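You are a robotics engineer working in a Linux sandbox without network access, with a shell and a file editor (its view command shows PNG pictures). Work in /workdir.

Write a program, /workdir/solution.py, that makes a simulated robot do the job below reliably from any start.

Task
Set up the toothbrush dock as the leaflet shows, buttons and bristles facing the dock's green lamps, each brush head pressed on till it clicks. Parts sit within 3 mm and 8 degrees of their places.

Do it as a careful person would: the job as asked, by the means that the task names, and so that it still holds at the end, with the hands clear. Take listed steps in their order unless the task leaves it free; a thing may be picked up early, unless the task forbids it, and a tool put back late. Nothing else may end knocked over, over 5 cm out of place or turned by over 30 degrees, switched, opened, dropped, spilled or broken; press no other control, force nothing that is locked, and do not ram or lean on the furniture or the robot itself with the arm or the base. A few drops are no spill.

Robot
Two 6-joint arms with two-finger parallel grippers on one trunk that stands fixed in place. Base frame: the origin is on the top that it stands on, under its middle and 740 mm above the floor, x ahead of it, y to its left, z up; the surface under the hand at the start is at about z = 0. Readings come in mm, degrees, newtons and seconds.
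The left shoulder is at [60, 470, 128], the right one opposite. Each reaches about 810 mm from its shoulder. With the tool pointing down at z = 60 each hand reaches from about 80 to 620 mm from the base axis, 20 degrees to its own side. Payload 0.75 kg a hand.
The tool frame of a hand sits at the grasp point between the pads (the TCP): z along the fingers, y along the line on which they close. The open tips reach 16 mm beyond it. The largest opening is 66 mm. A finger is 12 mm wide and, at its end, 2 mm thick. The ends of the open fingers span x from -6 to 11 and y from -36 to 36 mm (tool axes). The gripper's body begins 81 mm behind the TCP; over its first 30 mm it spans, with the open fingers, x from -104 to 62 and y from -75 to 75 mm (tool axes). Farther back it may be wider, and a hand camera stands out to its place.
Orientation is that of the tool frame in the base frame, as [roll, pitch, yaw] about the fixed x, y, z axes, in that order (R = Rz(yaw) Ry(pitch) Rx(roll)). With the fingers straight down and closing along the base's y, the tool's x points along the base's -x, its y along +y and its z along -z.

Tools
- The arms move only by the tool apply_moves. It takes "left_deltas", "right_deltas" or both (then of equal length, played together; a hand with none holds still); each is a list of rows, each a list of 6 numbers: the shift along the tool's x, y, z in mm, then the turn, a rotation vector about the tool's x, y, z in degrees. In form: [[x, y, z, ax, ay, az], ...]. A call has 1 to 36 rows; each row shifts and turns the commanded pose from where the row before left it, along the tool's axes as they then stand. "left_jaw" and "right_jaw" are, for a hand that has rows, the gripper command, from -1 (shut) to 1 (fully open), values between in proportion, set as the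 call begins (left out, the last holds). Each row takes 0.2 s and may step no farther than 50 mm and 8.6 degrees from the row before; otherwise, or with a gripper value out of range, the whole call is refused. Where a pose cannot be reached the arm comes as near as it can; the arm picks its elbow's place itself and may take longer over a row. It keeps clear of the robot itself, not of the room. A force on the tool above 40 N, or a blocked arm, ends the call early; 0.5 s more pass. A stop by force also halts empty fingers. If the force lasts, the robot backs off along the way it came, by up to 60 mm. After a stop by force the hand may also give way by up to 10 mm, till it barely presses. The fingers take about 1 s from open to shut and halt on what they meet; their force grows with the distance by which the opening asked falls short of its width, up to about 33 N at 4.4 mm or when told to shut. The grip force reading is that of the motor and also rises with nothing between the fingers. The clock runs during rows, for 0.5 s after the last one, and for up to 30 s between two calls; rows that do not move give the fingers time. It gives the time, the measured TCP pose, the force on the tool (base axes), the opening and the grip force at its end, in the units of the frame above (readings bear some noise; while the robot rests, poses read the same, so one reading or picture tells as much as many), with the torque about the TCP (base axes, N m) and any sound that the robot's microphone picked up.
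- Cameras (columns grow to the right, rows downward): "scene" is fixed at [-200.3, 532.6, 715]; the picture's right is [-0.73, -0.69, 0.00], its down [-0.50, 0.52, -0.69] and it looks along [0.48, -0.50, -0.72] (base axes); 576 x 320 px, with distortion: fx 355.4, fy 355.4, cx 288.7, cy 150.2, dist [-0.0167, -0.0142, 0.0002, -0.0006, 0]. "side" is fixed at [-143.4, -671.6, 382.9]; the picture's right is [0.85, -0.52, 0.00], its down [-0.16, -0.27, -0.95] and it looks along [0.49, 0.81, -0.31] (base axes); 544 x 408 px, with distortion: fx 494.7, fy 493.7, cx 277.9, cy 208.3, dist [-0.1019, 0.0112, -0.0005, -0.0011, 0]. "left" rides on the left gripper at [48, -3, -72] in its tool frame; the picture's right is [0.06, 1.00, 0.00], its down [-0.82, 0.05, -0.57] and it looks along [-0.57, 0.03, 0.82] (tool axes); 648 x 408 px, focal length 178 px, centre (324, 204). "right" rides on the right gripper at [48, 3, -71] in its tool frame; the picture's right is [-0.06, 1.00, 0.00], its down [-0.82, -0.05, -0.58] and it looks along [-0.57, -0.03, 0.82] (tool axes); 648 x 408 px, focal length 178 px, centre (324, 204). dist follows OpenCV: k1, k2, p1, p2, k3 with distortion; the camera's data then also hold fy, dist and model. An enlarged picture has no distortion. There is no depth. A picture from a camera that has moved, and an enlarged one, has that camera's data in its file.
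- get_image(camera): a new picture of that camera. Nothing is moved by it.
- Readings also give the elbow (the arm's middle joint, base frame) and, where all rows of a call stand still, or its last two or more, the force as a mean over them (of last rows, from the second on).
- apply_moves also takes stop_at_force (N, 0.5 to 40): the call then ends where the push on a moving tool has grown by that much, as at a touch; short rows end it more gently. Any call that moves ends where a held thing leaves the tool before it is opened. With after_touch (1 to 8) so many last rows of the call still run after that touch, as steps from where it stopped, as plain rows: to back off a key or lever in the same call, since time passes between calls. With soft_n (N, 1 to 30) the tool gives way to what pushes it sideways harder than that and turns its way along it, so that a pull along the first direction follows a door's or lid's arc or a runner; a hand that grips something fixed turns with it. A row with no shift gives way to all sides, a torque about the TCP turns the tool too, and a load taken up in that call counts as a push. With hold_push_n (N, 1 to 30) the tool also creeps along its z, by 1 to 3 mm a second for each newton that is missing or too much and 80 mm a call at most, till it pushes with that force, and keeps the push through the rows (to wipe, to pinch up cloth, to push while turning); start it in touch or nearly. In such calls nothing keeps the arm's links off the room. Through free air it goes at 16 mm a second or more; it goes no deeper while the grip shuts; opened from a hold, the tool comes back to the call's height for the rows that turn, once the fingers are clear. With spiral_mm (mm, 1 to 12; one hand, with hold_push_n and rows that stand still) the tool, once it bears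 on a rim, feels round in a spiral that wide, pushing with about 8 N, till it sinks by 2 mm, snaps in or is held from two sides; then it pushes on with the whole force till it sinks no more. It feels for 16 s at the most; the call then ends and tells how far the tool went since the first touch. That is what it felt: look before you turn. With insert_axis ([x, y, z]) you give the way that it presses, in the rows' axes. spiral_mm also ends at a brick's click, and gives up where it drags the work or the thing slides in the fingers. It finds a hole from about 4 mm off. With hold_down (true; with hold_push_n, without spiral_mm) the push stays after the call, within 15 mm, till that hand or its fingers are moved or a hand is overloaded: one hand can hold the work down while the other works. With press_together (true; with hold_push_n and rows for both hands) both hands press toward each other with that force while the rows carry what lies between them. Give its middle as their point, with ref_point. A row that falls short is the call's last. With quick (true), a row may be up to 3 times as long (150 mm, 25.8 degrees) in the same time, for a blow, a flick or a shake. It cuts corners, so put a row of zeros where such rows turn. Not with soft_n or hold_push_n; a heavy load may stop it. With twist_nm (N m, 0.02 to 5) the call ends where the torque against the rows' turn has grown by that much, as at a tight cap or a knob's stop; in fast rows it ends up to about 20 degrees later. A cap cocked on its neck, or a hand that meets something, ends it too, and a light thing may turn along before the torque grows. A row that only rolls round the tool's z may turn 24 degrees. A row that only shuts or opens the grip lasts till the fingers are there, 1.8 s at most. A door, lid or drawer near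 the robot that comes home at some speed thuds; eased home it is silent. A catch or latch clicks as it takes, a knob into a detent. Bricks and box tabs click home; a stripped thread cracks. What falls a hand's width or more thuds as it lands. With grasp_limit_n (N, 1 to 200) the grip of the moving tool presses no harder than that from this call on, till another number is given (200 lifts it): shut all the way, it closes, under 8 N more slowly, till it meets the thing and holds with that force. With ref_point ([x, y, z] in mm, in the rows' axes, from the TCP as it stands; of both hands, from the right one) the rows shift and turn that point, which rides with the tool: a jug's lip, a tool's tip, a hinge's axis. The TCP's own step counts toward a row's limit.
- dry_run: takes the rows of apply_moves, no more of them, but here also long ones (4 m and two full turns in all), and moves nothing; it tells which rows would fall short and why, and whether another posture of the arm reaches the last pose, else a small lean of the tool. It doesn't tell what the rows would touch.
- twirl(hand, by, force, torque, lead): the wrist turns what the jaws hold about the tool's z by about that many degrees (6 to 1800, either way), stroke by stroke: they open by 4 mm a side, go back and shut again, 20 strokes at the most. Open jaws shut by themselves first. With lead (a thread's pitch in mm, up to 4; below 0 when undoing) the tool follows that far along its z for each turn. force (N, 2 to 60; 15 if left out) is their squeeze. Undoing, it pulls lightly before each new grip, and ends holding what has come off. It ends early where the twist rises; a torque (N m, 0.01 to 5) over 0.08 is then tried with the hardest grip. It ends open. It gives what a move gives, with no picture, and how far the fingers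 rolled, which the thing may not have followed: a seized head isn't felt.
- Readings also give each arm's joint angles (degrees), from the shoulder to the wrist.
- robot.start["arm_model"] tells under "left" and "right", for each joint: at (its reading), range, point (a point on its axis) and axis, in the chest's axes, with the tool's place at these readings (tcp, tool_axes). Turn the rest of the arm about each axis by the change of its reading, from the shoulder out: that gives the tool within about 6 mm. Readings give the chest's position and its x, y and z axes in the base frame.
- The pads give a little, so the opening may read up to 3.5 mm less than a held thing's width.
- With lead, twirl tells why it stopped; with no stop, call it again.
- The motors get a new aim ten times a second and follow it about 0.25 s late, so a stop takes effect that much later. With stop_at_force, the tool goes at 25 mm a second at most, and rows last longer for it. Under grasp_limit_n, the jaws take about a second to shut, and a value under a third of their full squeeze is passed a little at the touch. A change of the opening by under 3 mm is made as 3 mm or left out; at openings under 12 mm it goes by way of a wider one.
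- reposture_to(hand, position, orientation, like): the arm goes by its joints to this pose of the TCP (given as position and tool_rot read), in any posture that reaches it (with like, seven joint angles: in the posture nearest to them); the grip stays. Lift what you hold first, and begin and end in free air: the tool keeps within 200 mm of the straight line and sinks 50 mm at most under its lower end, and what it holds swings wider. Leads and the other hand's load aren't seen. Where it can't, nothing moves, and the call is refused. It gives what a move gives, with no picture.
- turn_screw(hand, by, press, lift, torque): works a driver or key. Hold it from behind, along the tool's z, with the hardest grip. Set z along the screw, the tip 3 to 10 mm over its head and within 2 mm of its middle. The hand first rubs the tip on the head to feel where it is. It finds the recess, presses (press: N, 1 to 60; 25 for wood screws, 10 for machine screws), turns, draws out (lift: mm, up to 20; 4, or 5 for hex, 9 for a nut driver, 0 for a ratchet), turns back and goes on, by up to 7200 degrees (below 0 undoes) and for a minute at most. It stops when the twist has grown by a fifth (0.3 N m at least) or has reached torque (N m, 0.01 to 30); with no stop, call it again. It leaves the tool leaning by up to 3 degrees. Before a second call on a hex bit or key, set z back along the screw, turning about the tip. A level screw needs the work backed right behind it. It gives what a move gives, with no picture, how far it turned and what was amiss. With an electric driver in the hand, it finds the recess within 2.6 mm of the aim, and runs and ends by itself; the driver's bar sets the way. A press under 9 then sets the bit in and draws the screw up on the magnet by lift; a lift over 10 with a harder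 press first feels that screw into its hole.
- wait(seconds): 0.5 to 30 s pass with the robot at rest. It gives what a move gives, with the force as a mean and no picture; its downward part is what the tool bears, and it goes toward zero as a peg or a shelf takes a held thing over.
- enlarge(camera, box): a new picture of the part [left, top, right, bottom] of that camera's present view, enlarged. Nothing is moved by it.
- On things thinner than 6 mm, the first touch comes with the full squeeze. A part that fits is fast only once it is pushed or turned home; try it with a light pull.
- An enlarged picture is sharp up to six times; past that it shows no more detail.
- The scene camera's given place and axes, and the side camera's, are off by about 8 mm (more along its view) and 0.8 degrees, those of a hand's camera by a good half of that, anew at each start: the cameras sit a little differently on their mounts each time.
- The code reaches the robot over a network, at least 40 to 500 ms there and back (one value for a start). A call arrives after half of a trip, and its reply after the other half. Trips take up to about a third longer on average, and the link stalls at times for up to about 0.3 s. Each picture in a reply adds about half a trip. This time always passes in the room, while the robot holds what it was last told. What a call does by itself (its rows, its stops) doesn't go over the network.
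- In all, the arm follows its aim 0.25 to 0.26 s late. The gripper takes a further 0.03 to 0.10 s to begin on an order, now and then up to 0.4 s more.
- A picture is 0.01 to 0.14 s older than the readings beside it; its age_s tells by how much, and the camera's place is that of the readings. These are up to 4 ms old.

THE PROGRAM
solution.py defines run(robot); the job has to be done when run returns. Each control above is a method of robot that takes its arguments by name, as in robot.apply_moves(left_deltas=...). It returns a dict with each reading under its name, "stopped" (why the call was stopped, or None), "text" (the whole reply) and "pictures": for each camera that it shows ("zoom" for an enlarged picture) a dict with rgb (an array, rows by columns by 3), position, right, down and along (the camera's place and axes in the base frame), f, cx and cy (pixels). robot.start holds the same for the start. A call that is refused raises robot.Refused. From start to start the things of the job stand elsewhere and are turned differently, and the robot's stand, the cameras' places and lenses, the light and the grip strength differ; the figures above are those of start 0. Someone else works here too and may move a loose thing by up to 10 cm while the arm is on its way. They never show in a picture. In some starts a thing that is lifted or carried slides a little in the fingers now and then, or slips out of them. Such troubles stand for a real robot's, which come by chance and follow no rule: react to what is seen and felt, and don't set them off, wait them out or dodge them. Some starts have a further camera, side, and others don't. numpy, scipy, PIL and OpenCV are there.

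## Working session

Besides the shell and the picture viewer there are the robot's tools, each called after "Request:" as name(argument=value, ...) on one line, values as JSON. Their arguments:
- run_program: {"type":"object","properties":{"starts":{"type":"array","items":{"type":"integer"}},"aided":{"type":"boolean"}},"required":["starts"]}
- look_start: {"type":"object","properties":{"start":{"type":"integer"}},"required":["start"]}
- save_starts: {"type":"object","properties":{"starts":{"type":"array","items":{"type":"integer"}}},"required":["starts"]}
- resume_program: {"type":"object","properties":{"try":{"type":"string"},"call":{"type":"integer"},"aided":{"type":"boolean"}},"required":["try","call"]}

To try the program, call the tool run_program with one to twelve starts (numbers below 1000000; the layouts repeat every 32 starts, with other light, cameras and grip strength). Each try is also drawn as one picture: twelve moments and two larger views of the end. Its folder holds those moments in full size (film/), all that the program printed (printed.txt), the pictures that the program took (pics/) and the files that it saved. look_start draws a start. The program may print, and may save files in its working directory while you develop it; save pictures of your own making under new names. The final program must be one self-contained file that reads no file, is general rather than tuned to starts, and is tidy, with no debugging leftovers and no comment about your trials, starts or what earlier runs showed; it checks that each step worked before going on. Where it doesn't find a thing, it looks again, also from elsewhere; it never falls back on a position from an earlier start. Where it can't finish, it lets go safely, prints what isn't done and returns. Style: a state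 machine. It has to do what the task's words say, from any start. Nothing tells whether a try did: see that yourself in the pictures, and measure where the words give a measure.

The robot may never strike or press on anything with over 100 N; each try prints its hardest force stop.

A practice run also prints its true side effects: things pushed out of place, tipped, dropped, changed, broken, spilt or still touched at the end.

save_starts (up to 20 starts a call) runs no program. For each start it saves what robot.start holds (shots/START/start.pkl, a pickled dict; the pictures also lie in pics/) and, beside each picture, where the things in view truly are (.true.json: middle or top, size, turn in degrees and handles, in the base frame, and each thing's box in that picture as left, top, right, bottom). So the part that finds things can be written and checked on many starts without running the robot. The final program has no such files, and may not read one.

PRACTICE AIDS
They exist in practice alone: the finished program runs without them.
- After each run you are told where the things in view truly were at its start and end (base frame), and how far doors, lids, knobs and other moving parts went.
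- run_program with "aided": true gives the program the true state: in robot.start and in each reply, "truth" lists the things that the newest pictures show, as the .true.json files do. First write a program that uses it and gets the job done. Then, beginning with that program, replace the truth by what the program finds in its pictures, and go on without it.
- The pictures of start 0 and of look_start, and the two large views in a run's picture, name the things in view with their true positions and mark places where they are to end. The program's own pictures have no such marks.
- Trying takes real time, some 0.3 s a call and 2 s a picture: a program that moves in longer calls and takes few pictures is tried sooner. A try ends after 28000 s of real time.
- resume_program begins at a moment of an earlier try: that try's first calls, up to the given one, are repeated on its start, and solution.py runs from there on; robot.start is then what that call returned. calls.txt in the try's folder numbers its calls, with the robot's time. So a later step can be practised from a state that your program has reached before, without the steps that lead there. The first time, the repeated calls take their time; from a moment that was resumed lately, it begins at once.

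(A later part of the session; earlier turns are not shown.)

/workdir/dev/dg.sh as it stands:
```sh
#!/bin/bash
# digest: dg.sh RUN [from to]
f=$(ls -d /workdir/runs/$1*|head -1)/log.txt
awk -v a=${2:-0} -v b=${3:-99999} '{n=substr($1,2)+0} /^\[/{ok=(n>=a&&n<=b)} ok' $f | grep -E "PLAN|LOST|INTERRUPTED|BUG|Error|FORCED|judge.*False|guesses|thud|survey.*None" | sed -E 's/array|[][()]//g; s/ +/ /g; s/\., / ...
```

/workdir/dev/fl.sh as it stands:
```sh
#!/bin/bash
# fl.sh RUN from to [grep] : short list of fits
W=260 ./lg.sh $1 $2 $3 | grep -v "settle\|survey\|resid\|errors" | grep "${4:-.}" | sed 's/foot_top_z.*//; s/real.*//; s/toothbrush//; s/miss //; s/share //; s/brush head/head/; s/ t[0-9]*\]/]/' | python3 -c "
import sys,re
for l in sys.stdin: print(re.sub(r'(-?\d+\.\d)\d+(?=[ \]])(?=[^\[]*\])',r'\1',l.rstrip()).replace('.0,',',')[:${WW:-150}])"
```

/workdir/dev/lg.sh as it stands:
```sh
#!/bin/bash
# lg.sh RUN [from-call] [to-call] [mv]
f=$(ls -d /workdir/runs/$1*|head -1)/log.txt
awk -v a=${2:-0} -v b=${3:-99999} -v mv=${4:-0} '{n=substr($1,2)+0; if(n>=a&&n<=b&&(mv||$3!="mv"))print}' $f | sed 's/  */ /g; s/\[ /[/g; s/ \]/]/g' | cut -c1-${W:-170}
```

```bash
cd /workdir/dev; for r in 030_start15 030_start16; do echo == $r; W=150 ./dg.sh $r 76 | grep -v "guesses" | head -70; done; for r in 10 11 12 14 18 19; do echo == $r; W=130 ./dg.sh 030_start$r 76 | grep -v "guesses\|PLAN"; done
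```

```text
== 030_start15
77 t160 PLAN drip tray left cost 12.1 lean 0 q -30. 17. 110. 3. 53. 63. spot None
106 t205 PLAN black handle left cost 3.6 lean 0 q -29. 33. 62. 3. 85. 27. spot None
142 t253 PLAN pink handle left cost 34.0 lean 10 q -43. 38. 52. 8. 80. -32. spot 380. 70. 0. 0. 0. -60.
164 t285 PLAN pink handle right cost 21.2 lean 41 q 65. 33. 72. -27. 41. 38. spot None
182 t313 LOST dock
228 t409 PLAN drip tray left cost 27.8 lean 28 q -53. 25. 96. -23. 74. -60. spot None
241 t426 LOST dock
243 t434 mv l 24 249. 469. 299. err -0.16 0.09 -0.3 0.47 -0.16 -0.21 cmd -0.06 -0.66 0.08 0.19 0.22 -0.05 q -2. -30. 105. 3. 106. -6. F 1. -0. 1. w 55
243 t434 TEXT heard: thud
256 t454 LOST dock
271 t481 LOST dock
286 t512 INTERRUPTED stopped in row 4 left hand: the force on the tool passed its limit at 40 N the readings are from after the stop; the commanded po
296 t526 PLAN drip tray left cost 27.3 lean 41 q -4. 9. 134. -16. 74. 158. spot None
299 t534 LOST drip tray
316 t563 PLAN drip tray left cost 32.1 lean 21 q -5. 0. 135. -9. 63. 149. spot None
340 t596 PLAN black handle left cost 3.4 lean 10 q -70. 2. 104. -2. 65. -157. spot None
344 t606 LOST black handle
375 t670 LOST black handle
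392 t693 LOST black handle
409 t717 PLAN pink handle right cost 12.3 lean 28 q 71. -29. 143. -22. 87. 134. spot None
443 t777 PLAN teal handle left cost 3.1 lean 10 q -37. 30. 67. 8. 74. -31. spot None
470 t814 PLAN yellow ring right cost 10.0 lean 28 q 43. 2. 139. 39. 46. 60. spot None
517 t878 PLAN orange ring left cost 2.5 lean 10 q -54. 50. 52. 5. 68. 161. spot None
556 t931 PLAN brush head 2 right cost 15.2 lean 1 q 57. 21. 98. -2. 62. -1. spot 310. 0. 0. 0. 0. 150.
576 t968 PLAN brush head 2 left cost 4.9 lean 20 q -69. 32. 85. 22. 51. 116. spot None
619 t1038 PLAN brush head 3 right cost 11.5 lean 0 q 51. 14. 110. -1. 58. 132. spot 310. 0. 0. 0. 0. 90.
640 t1076 PLAN brush head 3 left cost 1.3 lean 0 q -63. 41. 66. 3. 73. -158. spot None
== 030_start16
81 t173 PLAN drip tray right cost 24.3 lean 35 q 46. 22. 111. 33. 69. 46. spot None
112 t223 INTERRUPTED the part does not go on
135 t253 INTERRUPTED the part does not go on
155 t278 INTERRUPTED the part does not go on
170 t301 PLAN drip tray left cost 14.7 lean 10 q -73. 39. 72. 3. 60. -11. spot None
209 t364 INTERRUPTED the part does not go on
246 t418 PLAN black handle left cost 17.7 lean 28 q -46. 27. 74. 18. 100. -134. spot None
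285 t482 PLAN pink handle left cost 24.5 lean 0 q -53. 21. 80. -1. 80. -76. spot 240. 35. 0. 0. 0. 150.
308 t520 PLAN pink handle right cost 13.4 lean 35 q 64. 17. 95. 24. 40. 138. spot None
360 t604 PLAN teal handle left cost 6.1 lean 20 q -43. 32. 65. -5. 103. -10. spot None
413 t671 PLAN green ring left cost 8.7 lean 28 q -53. 51. 53. -29. 72. 89. spot None
444 t710 PLAN yellow ring right cost 12.7 lean 35 q 16. 19. 116. 25. 74. -148. spot None
455 t733 mv r 20 420. -211. 155. err 16.63 23.33 -50.83 -12.24 -8.18 77.09 cmd 16.73 24.08 -51.21 -12.52 -8.56 77.25 q 29. 17. 83. 14. 82. -82. F -2. 
455 t733 TEXT head pan,tilt: -21.5,54.2 | heard: thud | stopped in row 8 right hand: the held thing left the tool; the commanded pose is now the measu
455 t733 INTERRUPTED stopped in row 8 right hand: the held thing left the tool; the commanded pose is now the measured one
473 t760 PLAN yellow ring right cost 12.8 lean 35 q 45. 34. 88. -20. 89. 151. spot None
507 t804 INTERRUPTED the part does not go on
532 t831 INTERRUPTED the part does not go on
554 t854 INTERRUPTED the part does not go on
567 t876 PLAN yellow ring right cost 12.7 lean 35 q 58. 43. 72. -28. 90. 134. spot None
604 t920 INTERRUPTED the part does not go on
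627 t947 INTERRUPTED the part does not go on
650 t970 INTERRUPTED the part does not go on
661 t989 PLAN orange ring right cost 16.0 lean 0 q 25. -19. 155. -1. 45. -45. spot 275. -105. 0. 0. 0. 0.
664 t995 INTERRUPTED a pose was out of reach
665 t997 PLAN orange ring right cost 15.8 lean 0 q 23. -19. 155. -1. 46. 43. spot 275. -105. 0. 0. 0. 0.
686 t1028 PLAN orange ring left cost 5.1 lean 20 q -66. 49. 55. -13. 61. 42. spot None
725 t1081 PLAN brush head 1 right cost 22.4 lean 0 q 34. 37. 70. -1. 74. 105. spot 240. -140. 0. 0. 0. 60.
747 t1118 PLAN brush head 1 left cost 12.2 lean 35 q -68. 43. 68. -28. 42. -127. spot None
789 t1180 PLAN brush head 3 right cost 15.7 lean 0 q 22. 35. 75. -1. 72. 62. spot 310. 0. 0. 0. 0. 0.
813 t1223 PLAN brush head 3 left cost 5.6 lean 20 q -54. 41. 69. -21. 72. -83. spot None
863 t1304 judge pink handle 0.08 -0.54 -0.08 -0.3 0.02 -6.08 False -6.08
868 t1314 judge teal handle 0.75 -0.27 0.13 -0.2 0.01 -7.92 False -5.56
868 t1314 PLAN pink handle right cost 13.7 lean 35 q 52. 38. 56. -19. 58. -147. spot None
888 t1350 PLAN teal handle left cost 14.0 lean 28 q -41. 24. 76. 8. 55. -14. spot None
920 t1413 judge teal handle 0.56 -0.1 -0.33 -0.01 0.01 -9.01 False -2.09
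920 t1413 PLAN teal handle left cost 14.4 lean 28 q -37. 23. 76. -7. 54. 18. spot None
== 10
346 t539 INTERRUPTED stopped in row 7 right hand: the held thing left the tool; the commanded pose is now the measured one
== 11
== 12
== 14
== 18
197 t342 INTERRUPTED the part does not go on
269 t435 LOST green ring
374 t588 INTERRUPTED the fingers do not get round the part
609 t946 judge black handle -1.39 -0.07 -0.1 0.11 0.12 4.15 False 2.71
== 19
89 t199 INTERRUPTED the part can't be placed as it is held
182 t354 INTERRUPTED the part can't be placed as it is held
```

```bash
cd /workdir/dev; WW=165 ./fl.sh 030_start15 164 300 | grep -v "peek\|settle\|panel" | cut -c1-165
```

```text
[164] fit 61 pink handle l 0.98 n 235 0.37 sur 1.1 f 618 moved [0.1 1.1 -0.7 -0.0 0.2 -0.7] true [379, 70, 88.0] -60 tilt=0
[164] STATE CHOOSE pink handle
[164] PLAN pink handle right cost 21.2 lean 41 q [65. 33. 72. -27. 41. 38.] spot None
[164] STATE PICK pink handle
[167] fit 62 pink handle r 0.89 n 191 0.63 sur 0.9 f 389 moved [1.1 -0.2 0.3 -0.2 -0.3 -0.7] true [379, 70, 88.0] -60 tilt=0
[171] fit 63 pink handle r 0.88 n 196 0.61 sur 0.9 f 223 moved [0.1 0.4 0.3 -0.3 -0.2 0.4] true [379, 70, 88.0] -60 tilt=0
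[171] grasp off [1.0 1.1 0.3 0.4 0.0 0.3]
[173] fit 64 pink handle r 0.86 n 191 0.55 sur 0.7 f 222 moved [-0.0 0.1 0.1 -0.3 -0.2 -0.0] true [379, 70, 88.0] -60 tilt=0
[173] grasp off [1.6 0.5 1.5 -0.2 -0.0 0.1]
[175] fit 65 pink handle r 0.88 n 196 0.61 sur 0.8 f 222 moved [0.0 -0.0 0.4 -0.3 -0.2 0.1] true [379, 70, 88.0] -60 tilt=0
[175] grasp off [1.0 -0.4 1.1 0.2 -0.0 0.1]
[176] grip 24.8 26.5
[178] fit 66 pink handle r 0.86 n 174 0.61 sur 1.5 f 215 moved [0.4 1.5 0.2 0.1 -0.3 0.1] true [377, 67, 129.0] -60 tilt=3
[178] fit 67 pink handle r 0.86 n 174 0.60 sur 0.4 f 215 moved [0.4 1.5 0.2 0.0 -0.4 -0.0] true [377, 67, 129.0] -60 tilt=3
[178] STATE CARRY pink handle
[179] STATE ALIGN pink handle
[180] fit 68 pink handle r 0.89 n 180 0.62 sur 0.9 f 218 moved [0.1 -0.2 0.3 0.1 0.0 0.5] true [126, 80, 163.0] 14 tilt=1
[180] fit 69 pink handle r 0.89 n 180 0.61 sur 1.9 f 218 moved [-0.1 -0.2 0.4 0.2 0.1 1.6] true [126, 80, 163.0] 14 tilt=1
[181] fit 70 dock r 1.00 n 8 0.41 sur 0.3 f 280 moved [0.7 -0.1 0.0 -0.0 -0.0 -0.1] true [186, 90, 21.0] 13 tilt=0
[181] fit 71 dock r 1.00 n 8 0.11 sur 0.1 f 280 moved [0.6 -0.1 -0. -0. -0. -0.1] true [186, 90, 21.0] 13 tilt=0
[182] fit 72 dock r 0.89 n 8 0.25 sur 0.1 f 280 moved [0.3 0. 0. -0. -0. -0.6] true [186, 90, 21.0] 13 tilt=0
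[182] fit 73 dock r 1.00 n 8 0.46 sur 0.1 f 280 moved [0.2 -0.0 0. -0. -0. -1.3] true [186, 90, 21.0] 13 tilt=0
[182] LOST dock
[182] STATE RECOVER pink handle
[183] STATE SURVEY pink handle
[192] fit 74 dock l 1.00 n 124 0.11 sur 0.1 f 625 moved [-0.1 0.1 0.2 -0. 0.0 0.0] true [186, 90, 21.0] 13 tilt=0
[194] fit 75 dock l 1.00 n 130 0.11 sur 0.1 f 750 moved [0.0 0.1 0.1 0.0 0.1 -179.9] true [186, 90, 21.0] 13 tilt=0
[194] guesses dock []
[194] guesses dock []
[196] fit 76 drip tray l 0.82 n 256 0.57 sur 1.8 f 775 moved [0.0 0.0 -0.3 -1.3 -0.3 -0.0] true [185, 95, 32.0] -167 tilt=0
[198] fit 77 black handle l 0.86 n 188 0.55 sur 0.4 f 569 moved [-0.0 -0.3 -0.8 -0.1 0.1 0.0] true [185, 95, 116.0] 15 tilt=0
[206] fit 78 dock l 0.98 n 119 0.11 sur 0.4 f 640 moved [-0.4 0.2 0.4 -0.2 0.2 -179.9] true [186, 90, 21.0] 13 tilt=0
[208] fit 79 dock l 1.00 n 124 0.08 sur 0.3 f 566 moved [0.2 -0.4 0.7 0.1 0.0 0.1] true [186, 90, 21.0] 13 tilt=0
[208] guesses dock []
[208] guesses dock [(0.3, array([-70., -290., 0., 0., 0., 90.])), (0.23, array([-70., -255., 0., 0., 0., 90.])), (0.18, array([-70., -325., 0., 0., 0., 90.]))]
[216] fit 80 dock l 1.00 n 117 0.15 sur 0.4 f 629 moved [-0.5 0.1 -0.4 0.3 0.0 179.9] true [186, 90, 21.0] 13 tilt=0
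[218] fit 81 dock l 1.00 n 187 0.20 sur 0.2 f 635 moved [-0.0 0.1 -0.2 -0.0 0.1 0.] true [186, 90, 21.0] 13 tilt=0
[218] STATE PUT_ASIDE pink handle
[218] STATE CARRY pink handle
[220] STATE SET_DOWN pink handle
[221] fit 82 pink handle r 0.91 n 184 0.59 sur 0.9 f 216 moved [-0.7 0.4 -0.4 0.0 0.4 0.2] true [167, -387, 143.0] -180 tilt=1
[221] fit 83 pink handle r 0.92 n 185 0.60 sur 0.4 f 216 moved [-0.8 0.5 -0.4 0.0 0.4 0.5] true [167, -387, 143.0] -180 tilt=1
[224] lower 1.0 1.62 [-0.3 0.8 11.3]
[224] STATE RELEASE pink handle
[227] STATE CHECK pink handle
[228] fit 84 pink handle r 0.98 n 180 0.39 sur 1.7 f 435 moved [2.3 -0.0 1.1 -0.0 -0.0 0.5] true [165, -386, 88.0] 180 tilt=0
[228] STATE CHOOSE pink handle
[228] PLAN drip tray left cost 27.8 lean 28 q [-53. 25. 96. -23. 74. -60.] spot None
[228] STATE PICK drip tray
[231] fit 85 drip tray l 0.89 n 144 0.53 sur 0.8 f 286 moved [0.5 0.4 0.7 0.2 0.0 -0.0] true [185, 95, 32.0] -167 tilt=0
[234] fit 86 drip tray l 0.98 n 159 0.59 sur 0.6 f 256 moved [-0.3 -0.0 0.3 0.1 -0.0 0.0] true [185, 95, 32.0] -167 tilt=0
[234] grasp off [-1.3 0.2 1.9 -0.4 -0.2 -0.]
[235] grip 55.3 56.0
[237] fit 87 drip tray l 1.00 n 152 0.42 sur 0.9 f 247 moved [-0.1 -0.1 -0.7 0.3 0.0 -0.0] true [184, 99, 87.0] -167 tilt=1
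[237] fit 88 drip tray l 1.00 n 153 0.41 sur 0.5 f 247 moved [-0.1 -0.0 -0.7 0.8 -0.0 -0.0] true [184, 99, 87.0] -167 tilt=1
[237] STATE CARRY drip tray
[238] STATE ALIGN drip tray
[239] fit 89 drip tray l 0.97 n 150 0.43 sur 0.3 f 248 moved [-0. 0.0 -0.0 0.2 0.0 0.] true [185, 97, 86.0] -167 tilt=0
[239] fit 90 drip tray l 0.97 n 150 0.43 sur 0.3 f 248 moved [-0. 0.0 -0.0 0.6 0.0 -0.] true [185, 97, 86.0] -167 tilt=0
[240] fit 91 dock l 0.00 n 0 9.00 sur 0.0 f 277 moved [0. 0. 0. 0. 0. 0.] true [186, 91, 21.0] 14 tilt=0
[240] fit 92 dock l 0.48 n 14 0.16 sur 0.7 f 277 moved [0.0 -3.5 -0.0 0.0 -0.0 -0.3] true [186, 91, 21.0] 14 tilt=0
[241] fit 93 dock l 0.22 n 13 0.09 sur 0.8 f 277 moved [-0.9 -4.8 -0.0 0. -0. -0.5] true [186, 91, 21.0] 14 tilt=0
[241] fit 94 dock l 1.00 n 30 0.25 sur 0.2 f 277 moved [0.2 -3.2 0.0 0. -0. -0.0] true [186, 91, 21.0] 14 tilt=0
[241] LOST dock
[241] STATE RECOVER drip tray
[242] STATE SURVEY drip tray
[243] TEXT heard: thud
[251] fit 95 dock r 1.00 n 206 0.12 sur 0.4 f 608 moved [0.6 1.4 0. -0.1 -0.1 0.2] true [186, 91, 21.0] 14 tilt=0
[251] STATE CARRY drip tray
[253] STATE ALIGN drip tray
[254] fit 96 drip tray l 0.93 n 140 0.46 sur 0.7 f 248 moved [-0.1 -0.0 -0.7 0.1 0.8 -0.1] true [184, 98, 86.0] -167 tilt=1
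[254] fit 97 drip tray l 0.93 n 141 0.47 sur 0.3 f 248 moved [-0.1 0. -0.7 0.5 0.9 -0.1] true [184, 98, 86.0] -167 tilt=1
[255] fit 98 dock l 0.00 n 0 9.00 sur 0.0 f 276 moved [0. 0. 0. 0. 0. 0.] true [186, 91, 21.0] 14 tilt=0
[255] fit 99 dock l 0.81 n 22 0.13 sur 0.6 f 276 moved [1.0 -3.1 -0.0 0. -0.0 -0.5] true [186, 91, 21.0] 14 tilt=0
[256] fit 100 dock l 1.00 n 17 0.15 sur 0.6 f 276 moved [0.0 -4.2 0.0 0. -0. -0.4] true [186, 91, 21.0] 14 tilt=0
[256] fit 101 dock l 1.00 n 8 0.68 sur 0.2 f 276 moved [-1.4 1.0 0.1 0. 0. -1.0] true [186, 91, 21.0] 14 tilt=0
[256] LOST dock
[256] STATE RECOVER drip tray
[257] STATE SURVEY drip tray
[266] fit 102 dock r 1.00 n 207 0.12 sur 0.4 f 589 moved [-0.7 -0.1 1.1 0.0 -0.0 0.1] true [186, 91, 21.0] 14 tilt=0
[266] STATE CARRY drip tray
[268] STATE ALIGN drip tray
[269] fit 103 drip tray l 0.94 n 144 0.47 sur 0.2 f 248 moved [-0.0 0.0 -0.0 0.1 0.1 -0.] true [183, 98, 87.0] -166 tilt=1
[269] fit 104 drip tray l 0.94 n 144 0.47 sur 0.1 f 248 moved [-0.0 0.0 -0.1 0.2 0.1 -0.] true [183, 98, 87.0] -166 tilt=1
[270] fit 105 dock l 0.00 n 0 9.00 sur 0.0 f 275 moved [0. 0. 0. 0. 0. 0.] true [186, 91, 21.0] 14 tilt=0
[270] fit 106 dock l 0.96 n 27 0.20 sur 0.7 f 275 moved [0.4 -3.7 -0.0 0. 0. 0.1] true [186, 91, 21.0] 14 tilt=0
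[271] fit 107 dock l 0.45 n 18 0.22 sur 0.8 f 275 moved [-0.4 -5.4 -0.0 0. 0. 0.] true [186, 91, 21.0] 14 tilt=0
[271] fit 108 dock l 1.00 n 21 0.19 sur 0.2 f 275 moved [-0.0 -3.0 0.1 -0. -0. 0.2] true [186, 91, 21.0] 14 tilt=0
[271] LOST dock
[271] STATE RECOVER drip tray
[272] STATE SURVEY drip tray
[281] fit 109 dock r 1.00 n 197 0.14 sur 0.6 f 456 moved [0.9 0.1 0.0 -0.3 -0.1 -0.1] true [186, 91, 21.0] 14 tilt=0
[281] STATE PUT_ASIDE drip tray
[281] STATE CARRY drip tray
[283] STATE SET_DOWN drip tray
[284] fit 110 drip tray l 0.61 n 111 0.74 sur 4.1 f 247 moved [2.2 -1.8 3.1 1.3 -4.0 -2.2] true [206, 384, 77.0] -180 tilt=13
[284] fit 111 drip tray l 0.96 n 170 0.47 sur 0.4 f 247 moved [0.2 0.1 10.5 -0.7 -12.9 0.2] true [206, 384, 77.0] -180 tilt=13
[286] TEXT stops so far: 1, the hardest at 40 N | stopped in row 4 (left hand): the force on the tool passed its limit at 40 N (the readings are from after the stop)
[286] INTERRUPTED stopped in row 4 (left hand): the force on the tool passed its limit at 40 N (the readings are from after the stop); the commanded pose is now the 
[286] STATE RECOVER drip tray
[287] TEXT stops so far: 1, the hardest at 40 N
[287] STATE PUT_ASIDE drip tray
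[287] STATE CARRY drip tray
[288] TEXT stops so far: 1, the hardest at 40 N
[288] STATE SET_DOWN drip tray
[289] fit 112 drip tray l 0.06 n 10 0.73 sur 0.8 f 252 moved [0.5 -0.1 0.2 0.0 -0.6 -0.2] true [212, 384, 97.0] -146 tilt=29
[289] fit 113 drip tray l 0.95 n 168 0.50 sur 3.3 f 252 moved [-0.6 3.0 29.0 0.0 -28.7 3.6] true [212, 384, 97.0] -146 tilt=29
[290] TEXT stops so far: 1, the hardest at 40 N
[291] TEXT stops so far: 1, the hardest at 40 N
[292] TEXT stops so far: 1, the hardest at 40 N
[292] lower 1.0 4.08 [-4.9 2.2 26.]
[292] STATE RELEASE drip tray
[293] TEXT stops so far: 1, the hardest at 40 N
[294] TEXT stops so far: 1, the hardest at 40 N
[295] TEXT stops so far: 1, the hardest at 40 N
[295] STATE CHECK drip tray
[296] fit 114 drip tray l 0.58 n 107 0.71 sur 3.6 f 253 moved [-6.5 2.3 0.1 -0.0 -0.2 -1.7] true [212, 387, 23.0] -152 tilt=10
[296] fit 115 drip tray l 0.59 n 109 0.57 sur 1.9 f 253 moved [-5.4 -0.9 0.8 0.3 0.2 -4.1] true [212, 387, 23.0] -152 tilt=10
[296] STATE CHOOSE drip tray
[296] PLAN drip tray left cost 27.3 lean 41 q [-4. 9. 134. -16. 74. 158.] spot None
[296] STATE PICK drip tray
[297] TEXT stops so far: 1, the hardest at 40 N
[298] fit 116 drip tray l 0.39 n 96 0.50 sur 3.6 f 380 moved [1.8 -1.1 2.9 0.2 0.6 -1.6] true [212, 387, 23.0] -152 tilt=10
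[298] fit 117 drip tray l 0.36 n 87 0.38 sur 1.6 f 380 moved [1.4 6.3 0.7 -0.1 0.3 4.6] true [212, 387, 23.0] -152 tilt=10
[299] fit 118 drip tray l 0.35 n 77 0.32 sur 1.4 f 380 moved [-5.1 5.8 0.4 -0.0 0.0 4.5] true [212, 387, 23.0] -152 tilt=10
[299] fit 119 drip tray l 0.40 n 98 0.42 sur 3.5 f 380 moved [1.6 5.7 2.9 -0.3 0.7 4.7] true [212, 387, 23.0] -152 tilt=10
[299] LOST drip tray
[299] STATE RECOVER drip tray
[300] TEXT stops so far: 1, the hardest at 40 N
[300] STATE SURVEY drip tray
```

View /workdir/runs/030_start15/film.png

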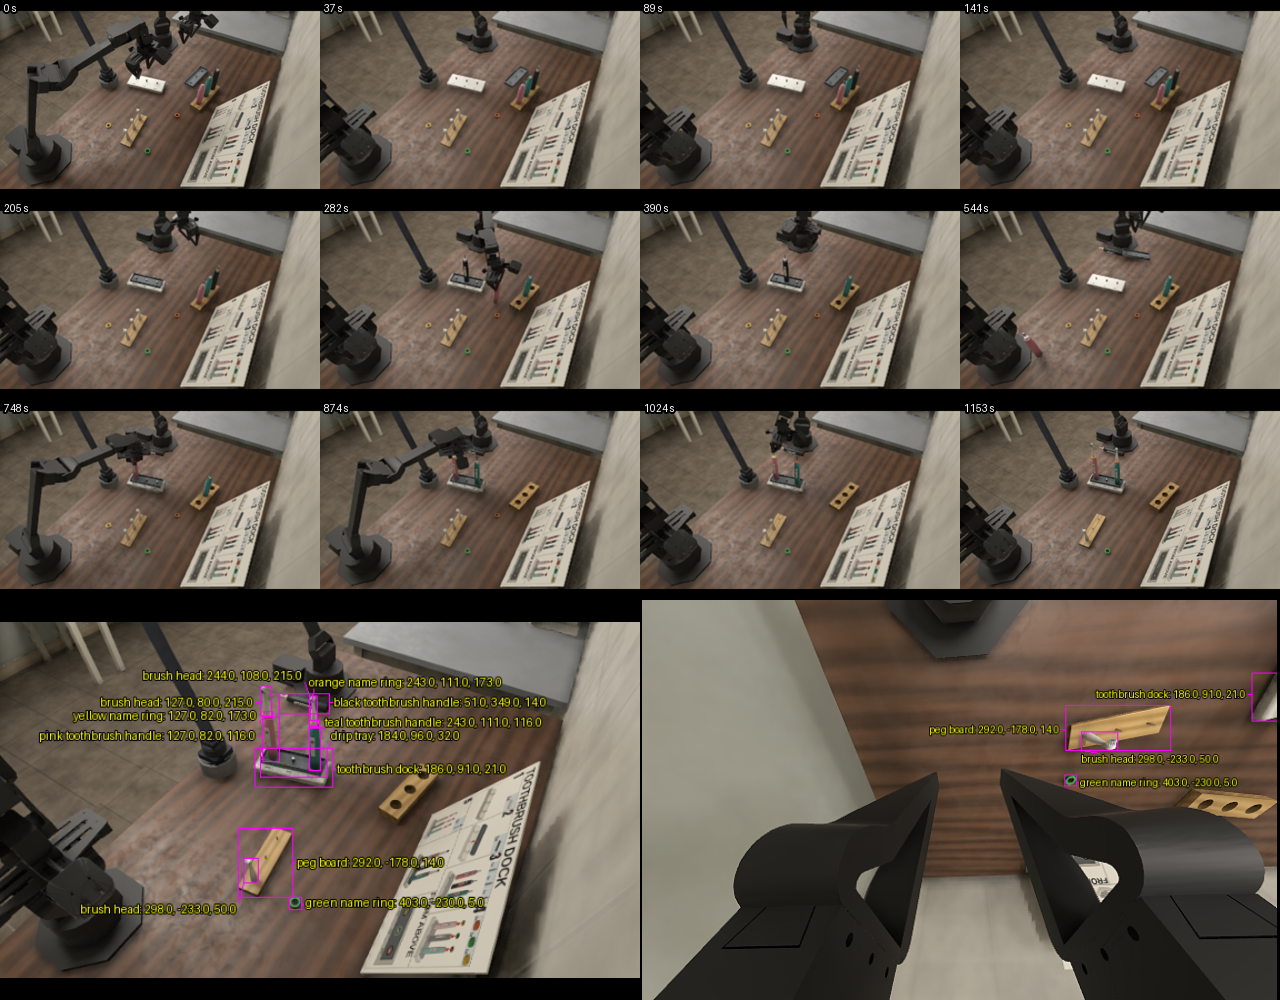

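```bash
cd /workdir/dev; grep -h "peek" ../runs/030_start15/log.txt | cut -c1-130 | head -8; WW=165 ./fl.sh 030_start16 81 156 | grep -v "settle\|panel" | cut -c1-165
```

```text
[88 t182] peek [0, 0, 0, 28, 0, 0, 0, 26, 0, 0, 0, 33, 28, 0, 69, 86, 0] 15
[117 t227] peek [189, 195, 198, 199, 197, 0, 167, 165, 168, 197, 170, 187, 0, 0, 0, 121, 149] 0
[179 t313] peek [4, 0, 0, 0, 0, 0, 3, 10, 13, 0, 0, 0, 0, 0, 0, 13, 23] 0
[238 t426] peek [0, 0, 0, 0, 0, 0, 0, 0, 0, 0, 0, 0, 0, 0, 0, 0, 0] 0
[253 t454] peek [0, 0, 0, 0, 0, 0, 0, 0, 0, 0, 0, 0, 0, 0, 0, 0, 0] 0
[268 t481] peek [0, 0, 0, 0, 0, 0, 0, 0, 0, 0, 0, 0, 0, 0, 0, 0, 0] 0
[325 t581] peek [0, 0, 0, 0, 0, 0, 0, 0, 0, 0, 0, 0, 0, 0, 0, 0, 0] 0
[419 t742] peek [15, 33, 16, 0, 0, 0, 15, 45, 53, 53, 0, 0, 0, 0, 0, 76, 101] 16
[81] fit 21 head 3 r 0.94 n 98 0.31 sur 0.4 f 695 moved [-0.3 -0.2 0.7 0.1 -0.2 0.0] true [517, -285, 50.0] -70 tilt=0
[81] STATE CHOOSE
[81] PLAN drip tray right cost 24.3 lean 35 q [46. 22. 111. 33. 69. 46.] spot None
[81] STATE PICK drip tray
[82] TEXT head pan, tilt: [-21.5, 54.2]
[83] fit 22 drip tray r 1.00 n 306 0.32 sur 1.9 f 328 moved [0.1 0.4 -1.6 -0.0 0.1 0.] true [190, -148, 8.0] -19 tilt=0
[84] TEXT head pan, tilt: [-21.5, 54.2]
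[85] TEXT head pan, tilt: [-21.5, 54.2]
[86] TEXT head pan, tilt: [-21.5, 54.2]
[87] TEXT head pan, tilt: [-21.5, 54.2]
[88] TEXT head pan, tilt: [-21.5, 54.2]
[89] fit 23 drip tray r 1.00 n 272 0.28 sur 2.0 f 225 moved [0.1 -0.1 -1.7 -0.0 0.2 -0.0] true [190, -148, 8.0] -19 tilt=0
[89] grasp off [-0.9 -0.4 -1.4 -0.0 0.0 -0.2]
[90] TEXT head pan, tilt: [-21.5, 54.2]
[90] grip 55.1 56.0
[91] TEXT head pan, tilt: [-21.5, 54.2]
[92] fit 24 drip tray r 1.00 n 261 0.35 sur 2.8 f 219 moved [0.9 -0.0 2.7 0.0 -0.2 -0.2] true [188, -151, 64.0] -17 tilt=1
[92] fit 25 drip tray r 1.00 n 261 0.34 sur 0.8 f 219 moved [1. -0.0 2.8 -0.1 -0.1 -0.2] true [188, -151, 64.0] -17 tilt=1
[92] STATE CARRY drip tray
[93] TEXT head pan, tilt: [-21.5, 54.2]
[93] STATE ALIGN drip tray
[93] peek [0, 0, 45, 84, 62, 0, 30, 0, 0, 0, 68, 95, 98, 0, 0, 0, 0] 3
[94] TEXT head pan, tilt: [-21.5, 54.2]
[95] fit 26 drip tray r 0.86 n 227 0.50 sur 0.4 f 218 moved [-0.0 0.2 0.1 -0.0 0.1 0.0] true [473, 55, 71.0] -89 tilt=2
[95] fit 27 drip tray r 0.87 n 228 0.52 sur 0.2 f 218 moved [-0.0 0.2 0.1 -0.0 0.1 0.0] true [473, 55, 71.0] -89 tilt=2
[96] fit 28 dock r 1.00 n 93 0.14 sur 0.4 f 284 moved [-0.0 0.6 -0.1 -0.1 0.0 0.] true [505, 56, 21.0] 90 tilt=0
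[97] TEXT head pan, tilt: [-21.5, 54.2]
[98] TEXT head pan, tilt: [-21.5, 54.2]
[99] TEXT head pan, tilt: [-21.5, 54.2]
[100] TEXT head pan, tilt: [-21.5, 54.2]
[101] TEXT head pan, tilt: [-21.5, 54.2]
[102] fit 29 drip tray r 0.89 n 232 0.42 sur 0.5 f 218 moved [-0.1 0.0 0.0 0.0 -0.5 -0.0] true [500, 56, 50.0] -90 tilt=0
[102] fit 30 drip tray r 0.89 n 232 0.42 sur 2.1 f 218 moved [-0.1 0.0 0.0 0.1 -0.5 -0.0] true [500, 56, 50.0] -90 tilt=0
[102] align 0 [-0.2 -0.7 -4.6 0.0 -0.2 0.0]
[103] TEXT head pan, tilt: [-21.5, 54.2]
[104] fit 31 drip tray r 0.85 n 224 0.45 sur 0.1 f 218 moved [-0.0 -0.0 0.0 -0.0 -0.0 0.0] true [500, 57, 51.0] -90 tilt=0
[104] fit 32 drip tray r 0.85 n 224 0.44 sur 0.0 f 218 moved [-0.0 -0.0 0.0 -0.0 -0.0 0.] true [500, 57, 51.0] -90 tilt=0
[104] align 1 [0.5 -0.5 -2.8 -0.1 -0. -0.1]
[105] TEXT head pan, tilt: [-21.5, 54.2]
[106] TEXT head pan, tilt: [-21.5, 54.2]
[107] TEXT head pan, tilt: [-21.5, 54.2]
[108] TEXT head pan, tilt: [-21.5, 54.2]
[109] fit 33 drip tray r 0.83 n 217 0.42 sur 0.1 f 218 moved [-0.0 -0.0 -0.0 -0.0 -0.0 -0.0] true [500, 56, 50.0] -90 tilt=1
[109] fit 34 drip tray r 0.83 n 216 0.42 sur 2.2 f 218 moved [-0.0 -0.0 -0.0 -0.1 0.0 -0.0] true [500, 56, 50.0] -90 tilt=1
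[109] align 2 [-0.2 0.0 -4.1 0.1 0.1 0.0]
[110] TEXT head pan, tilt: [-21.5, 54.2]
[111] fit 35 drip tray r 0.85 n 223 0.43 sur 0.1 f 218 moved [0.0 0.0 -0.0 0. 0.0 0.0] true [500, 57, 51.0] -90 tilt=0
[111] fit 36 drip tray r 0.85 n 223 0.43 sur 0.0 f 218 moved [0.0 0.0 -0.0 0.0 0.0 0.0] true [500, 57, 51.0] -90 tilt=0
[111] align 3 [0.5 -0.5 -3.2 0.1 0.1 0.0]
[111] STATE INSERT drip tray
[112] TEXT head pan, tilt: [-21.5, 54.2]
[112] lower 14.5 19.66 [-1.3 -3.7 10.5]
[112] INTERRUPTED the part does not go on
[112] STATE RECOVER drip tray
[113] TEXT head pan, tilt: [-21.5, 54.2]
[113] STATE CARRY drip tray
[114] TEXT head pan, tilt: [-21.5, 54.2]
[114] STATE ALIGN drip tray
[114] peek [0, 0, 49, 84, 66, 0, 0, 0, 0, 0, 57, 97, 98, 0, 0, 0, 0] 3
[115] TEXT head pan, tilt: [-21.5, 54.2]
[116] fit 37 drip tray r 0.88 n 229 0.52 sur 0.3 f 218 moved [0.2 -0. 0.0 -0.0 0.1 -0.0] true [473, 56, 71.0] -90 tilt=2
[116] fit 38 drip tray r 0.88 n 230 0.53 sur 0.1 f 218 moved [0.2 -0.0 0.0 -0.1 0.2 -0.0] true [473, 56, 71.0] -90 tilt=2
[117] fit 39 dock r 1.00 n 93 0.15 sur 1.4 f 285 moved [-1.4 1.3 -0.2 -0.1 0.0 -0.0] true [504, 55, 21.0] 90 tilt=0
[118] TEXT head pan, tilt: [-21.5, 54.2]
[119] TEXT head pan, tilt: [-21.5, 54.2]
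[120] TEXT head pan, tilt: [-21.5, 54.2]
[121] TEXT head pan, tilt: [-21.5, 54.2]
[122] TEXT head pan, tilt: [-21.5, 54.2]
[123] fit 40 drip tray r 0.86 n 226 0.41 sur 0.4 f 218 moved [-0.0 -0.0 0.1 -0.0 -0.5 -0.0] true [498, 54, 46.0] -90 tilt=0
[123] fit 41 drip tray r 0.86 n 226 0.41 sur 0.1 f 218 moved [-0.0 -0.0 0.1 -0.0 -0.5 -0.0] true [498, 54, 46.0] -90 tilt=0
[123] align 0 [-0.7 0.3 -8. 0.1 -0.1 -0.0]
[124] TEXT head pan, tilt: [-21.5, 54.2]
[125] TEXT head pan, tilt: [-21.5, 54.2]
[126] TEXT head pan, tilt: [-21.5, 54.2]
[127] TEXT head pan, tilt: [-21.5, 54.2]
[128] fit 42 drip tray r 0.88 n 229 0.37 sur 0.1 f 219 moved [-0.0 -0.0 0.0 -0.0 -0.0 0.0] true [497, 54, 48.0] -90 tilt=0
[128] fit 43 drip tray r 0.88 n 229 0.38 sur 0.1 f 219 moved [-0.0 -0.0 0.0 -0.1 -0.1 0.0] true [497, 54, 48.0] -90 tilt=0
[128] align 1 [-1.1 0.8 -6.2 0.1 -0.0 0.1]
[129] TEXT head pan, tilt: [-21.5, 54.2]
[130] TEXT head pan, tilt: [-21.5, 54.2]
[131] TEXT head pan, tilt: [-21.5, 54.2]
[132] TEXT head pan, tilt: [-21.5, 54.2]
[133] fit 44 drip tray r 0.87 n 225 0.44 sur 0.3 f 219 moved [-0.0 0.0 -0.0 0.1 -0.0 -0.0] true [498, 56, 52.0] -90 tilt=0
[133] fit 45 drip tray r 0.86 n 225 0.42 sur 0.1 f 219 moved [-0.0 0.1 -0. 0.3 -0.0 -0.0] true [498, 56, 52.0] -90 tilt=0
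[133] align 2 [0.7 0.5 -1.8 0.2 -0.1 -0.0]
[133] STATE INSERT drip tray
[134] TEXT head pan, tilt: [-21.5, 54.2]
[134] lower 14.5 19.39 [0.4 -0.7 2.7]
[135] TEXT head pan, tilt: [-21.5, 54.2]
[135] lower 11.5 15.47 [1.2 0.7 -0.4]
[135] INTERRUPTED the part does not go on
[135] STATE RECOVER drip tray
[136] TEXT head pan, tilt: [-21.5, 54.2]
[136] STATE CARRY drip tray
[137] TEXT head pan, tilt: [-21.5, 54.2]
[137] STATE ALIGN drip tray
[137] peek [0, 0, 49, 86, 66, 0, 0, 0, 0, 0, 57, 96, 98, 0, 0, 0, 0] 3
[138] TEXT head pan, tilt: [-21.5, 54.2]
[139] fit 46 drip tray r 0.86 n 224 0.48 sur 0.3 f 218 moved [0.2 -0.0 0.0 -0.0 0.1 0.0] true [472, 53, 72.0] -90 tilt=2
[139] fit 47 drip tray r 0.87 n 227 0.48 sur 0.1 f 218 moved [0.2 -0.0 0.0 -0.0 0.2 0.0] true [472, 53, 72.0] -90 tilt=2
[140] fit 48 dock r 1.00 n 93 0.15 sur 0.5 f 286 moved [-0.5 0.2 -0.1 -0.1 0. 0.0] true [503, 54, 21.0] 90 tilt=0
[141] TEXT head pan, tilt: [-21.5, 54.2]
[142] TEXT head pan, tilt: [-21.5, 54.2]
[143] TEXT head pan, tilt: [-21.5, 54.2]
[144] TEXT head pan, tilt: [-21.5, 54.2]
[145] TEXT head pan, tilt: [-21.5, 54.2]
[146] fit 49 drip tray r 0.85 n 222 0.40 sur 0.2 f 219 moved [-0.1 -0.0 -0.0 -0.0 -0.1 -0.] true [498, 55, 49.0] -90 tilt=0
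[146] fit 50 drip tray r 0.86 n 222 0.41 sur 0.1 f 219 moved [-0.1 -0.0 -0.0 -0.0 -0.1 -0.] true [498, 55, 49.0] -90 tilt=0
[146] align 0 [0.5 0.1 -5.6 0.1 0.1 0.1]
[147] TEXT head pan, tilt: [-21.5, 54.2]
[148] TEXT head pan, tilt: [-21.5, 54.2]
[149] TEXT head pan, tilt: [-21.5, 54.2]
[150] TEXT head pan, tilt: [-21.5, 54.2]
[151] fit 51 drip tray r 0.87 n 228 0.50 sur 1.2 f 219 moved [-0.2 -0.1 -0.7 0.0 1.4 -0.3] true [500, 55, 51.0] -90 tilt=1
[151] fit 52 drip tray r 0.86 n 226 0.49 sur 0.3 f 219 moved [-0.2 -0.1 -0.7 -0.1 1.5 -0.3] true [500, 55, 51.0] -90 tilt=1
[151] align 1 [0.4 -1.9 -3.1 -0.0 1.0 -0.4]
[152] TEXT head pan, tilt: [-21.5, 54.2]
[153] fit 53 drip tray r 0.85 n 224 0.46 sur 0.1 f 218 moved [-0. -0.0 -0.0 0.0 -0.0 -0.0] true [498, 55, 52.0] -90 tilt=0
[153] fit 54 drip tray r 0.86 n 226 0.48 sur 2.2 f 218 moved [-0.0 -0.0 -0.0 -0.0 -0.0 -0.0] true [498, 55, 52.0] -90 tilt=0
[153] align 2 [0.3 -0.1 -1.9 -0.1 -0.1 0.1]
[153] STATE INSERT drip tray
[154] TEXT head pan, tilt: [-21.5, 54.2]
[154] lower 14.5 19.65 [-1.4 -2.1 1.9]
[155] TEXT head pan, tilt: [-21.5, 54.2]
[155] lower 11.5 19.61 [-3.9 -5.4 4.4]
[155] INTERRUPTED the part does not go on
[155] STATE RECOVER drip tray
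[156] TEXT head pan, tilt: [-21.5, 54.2]
[156] STATE PUT_ASIDE drip tray
[156] STATE CARRY drip tray
```

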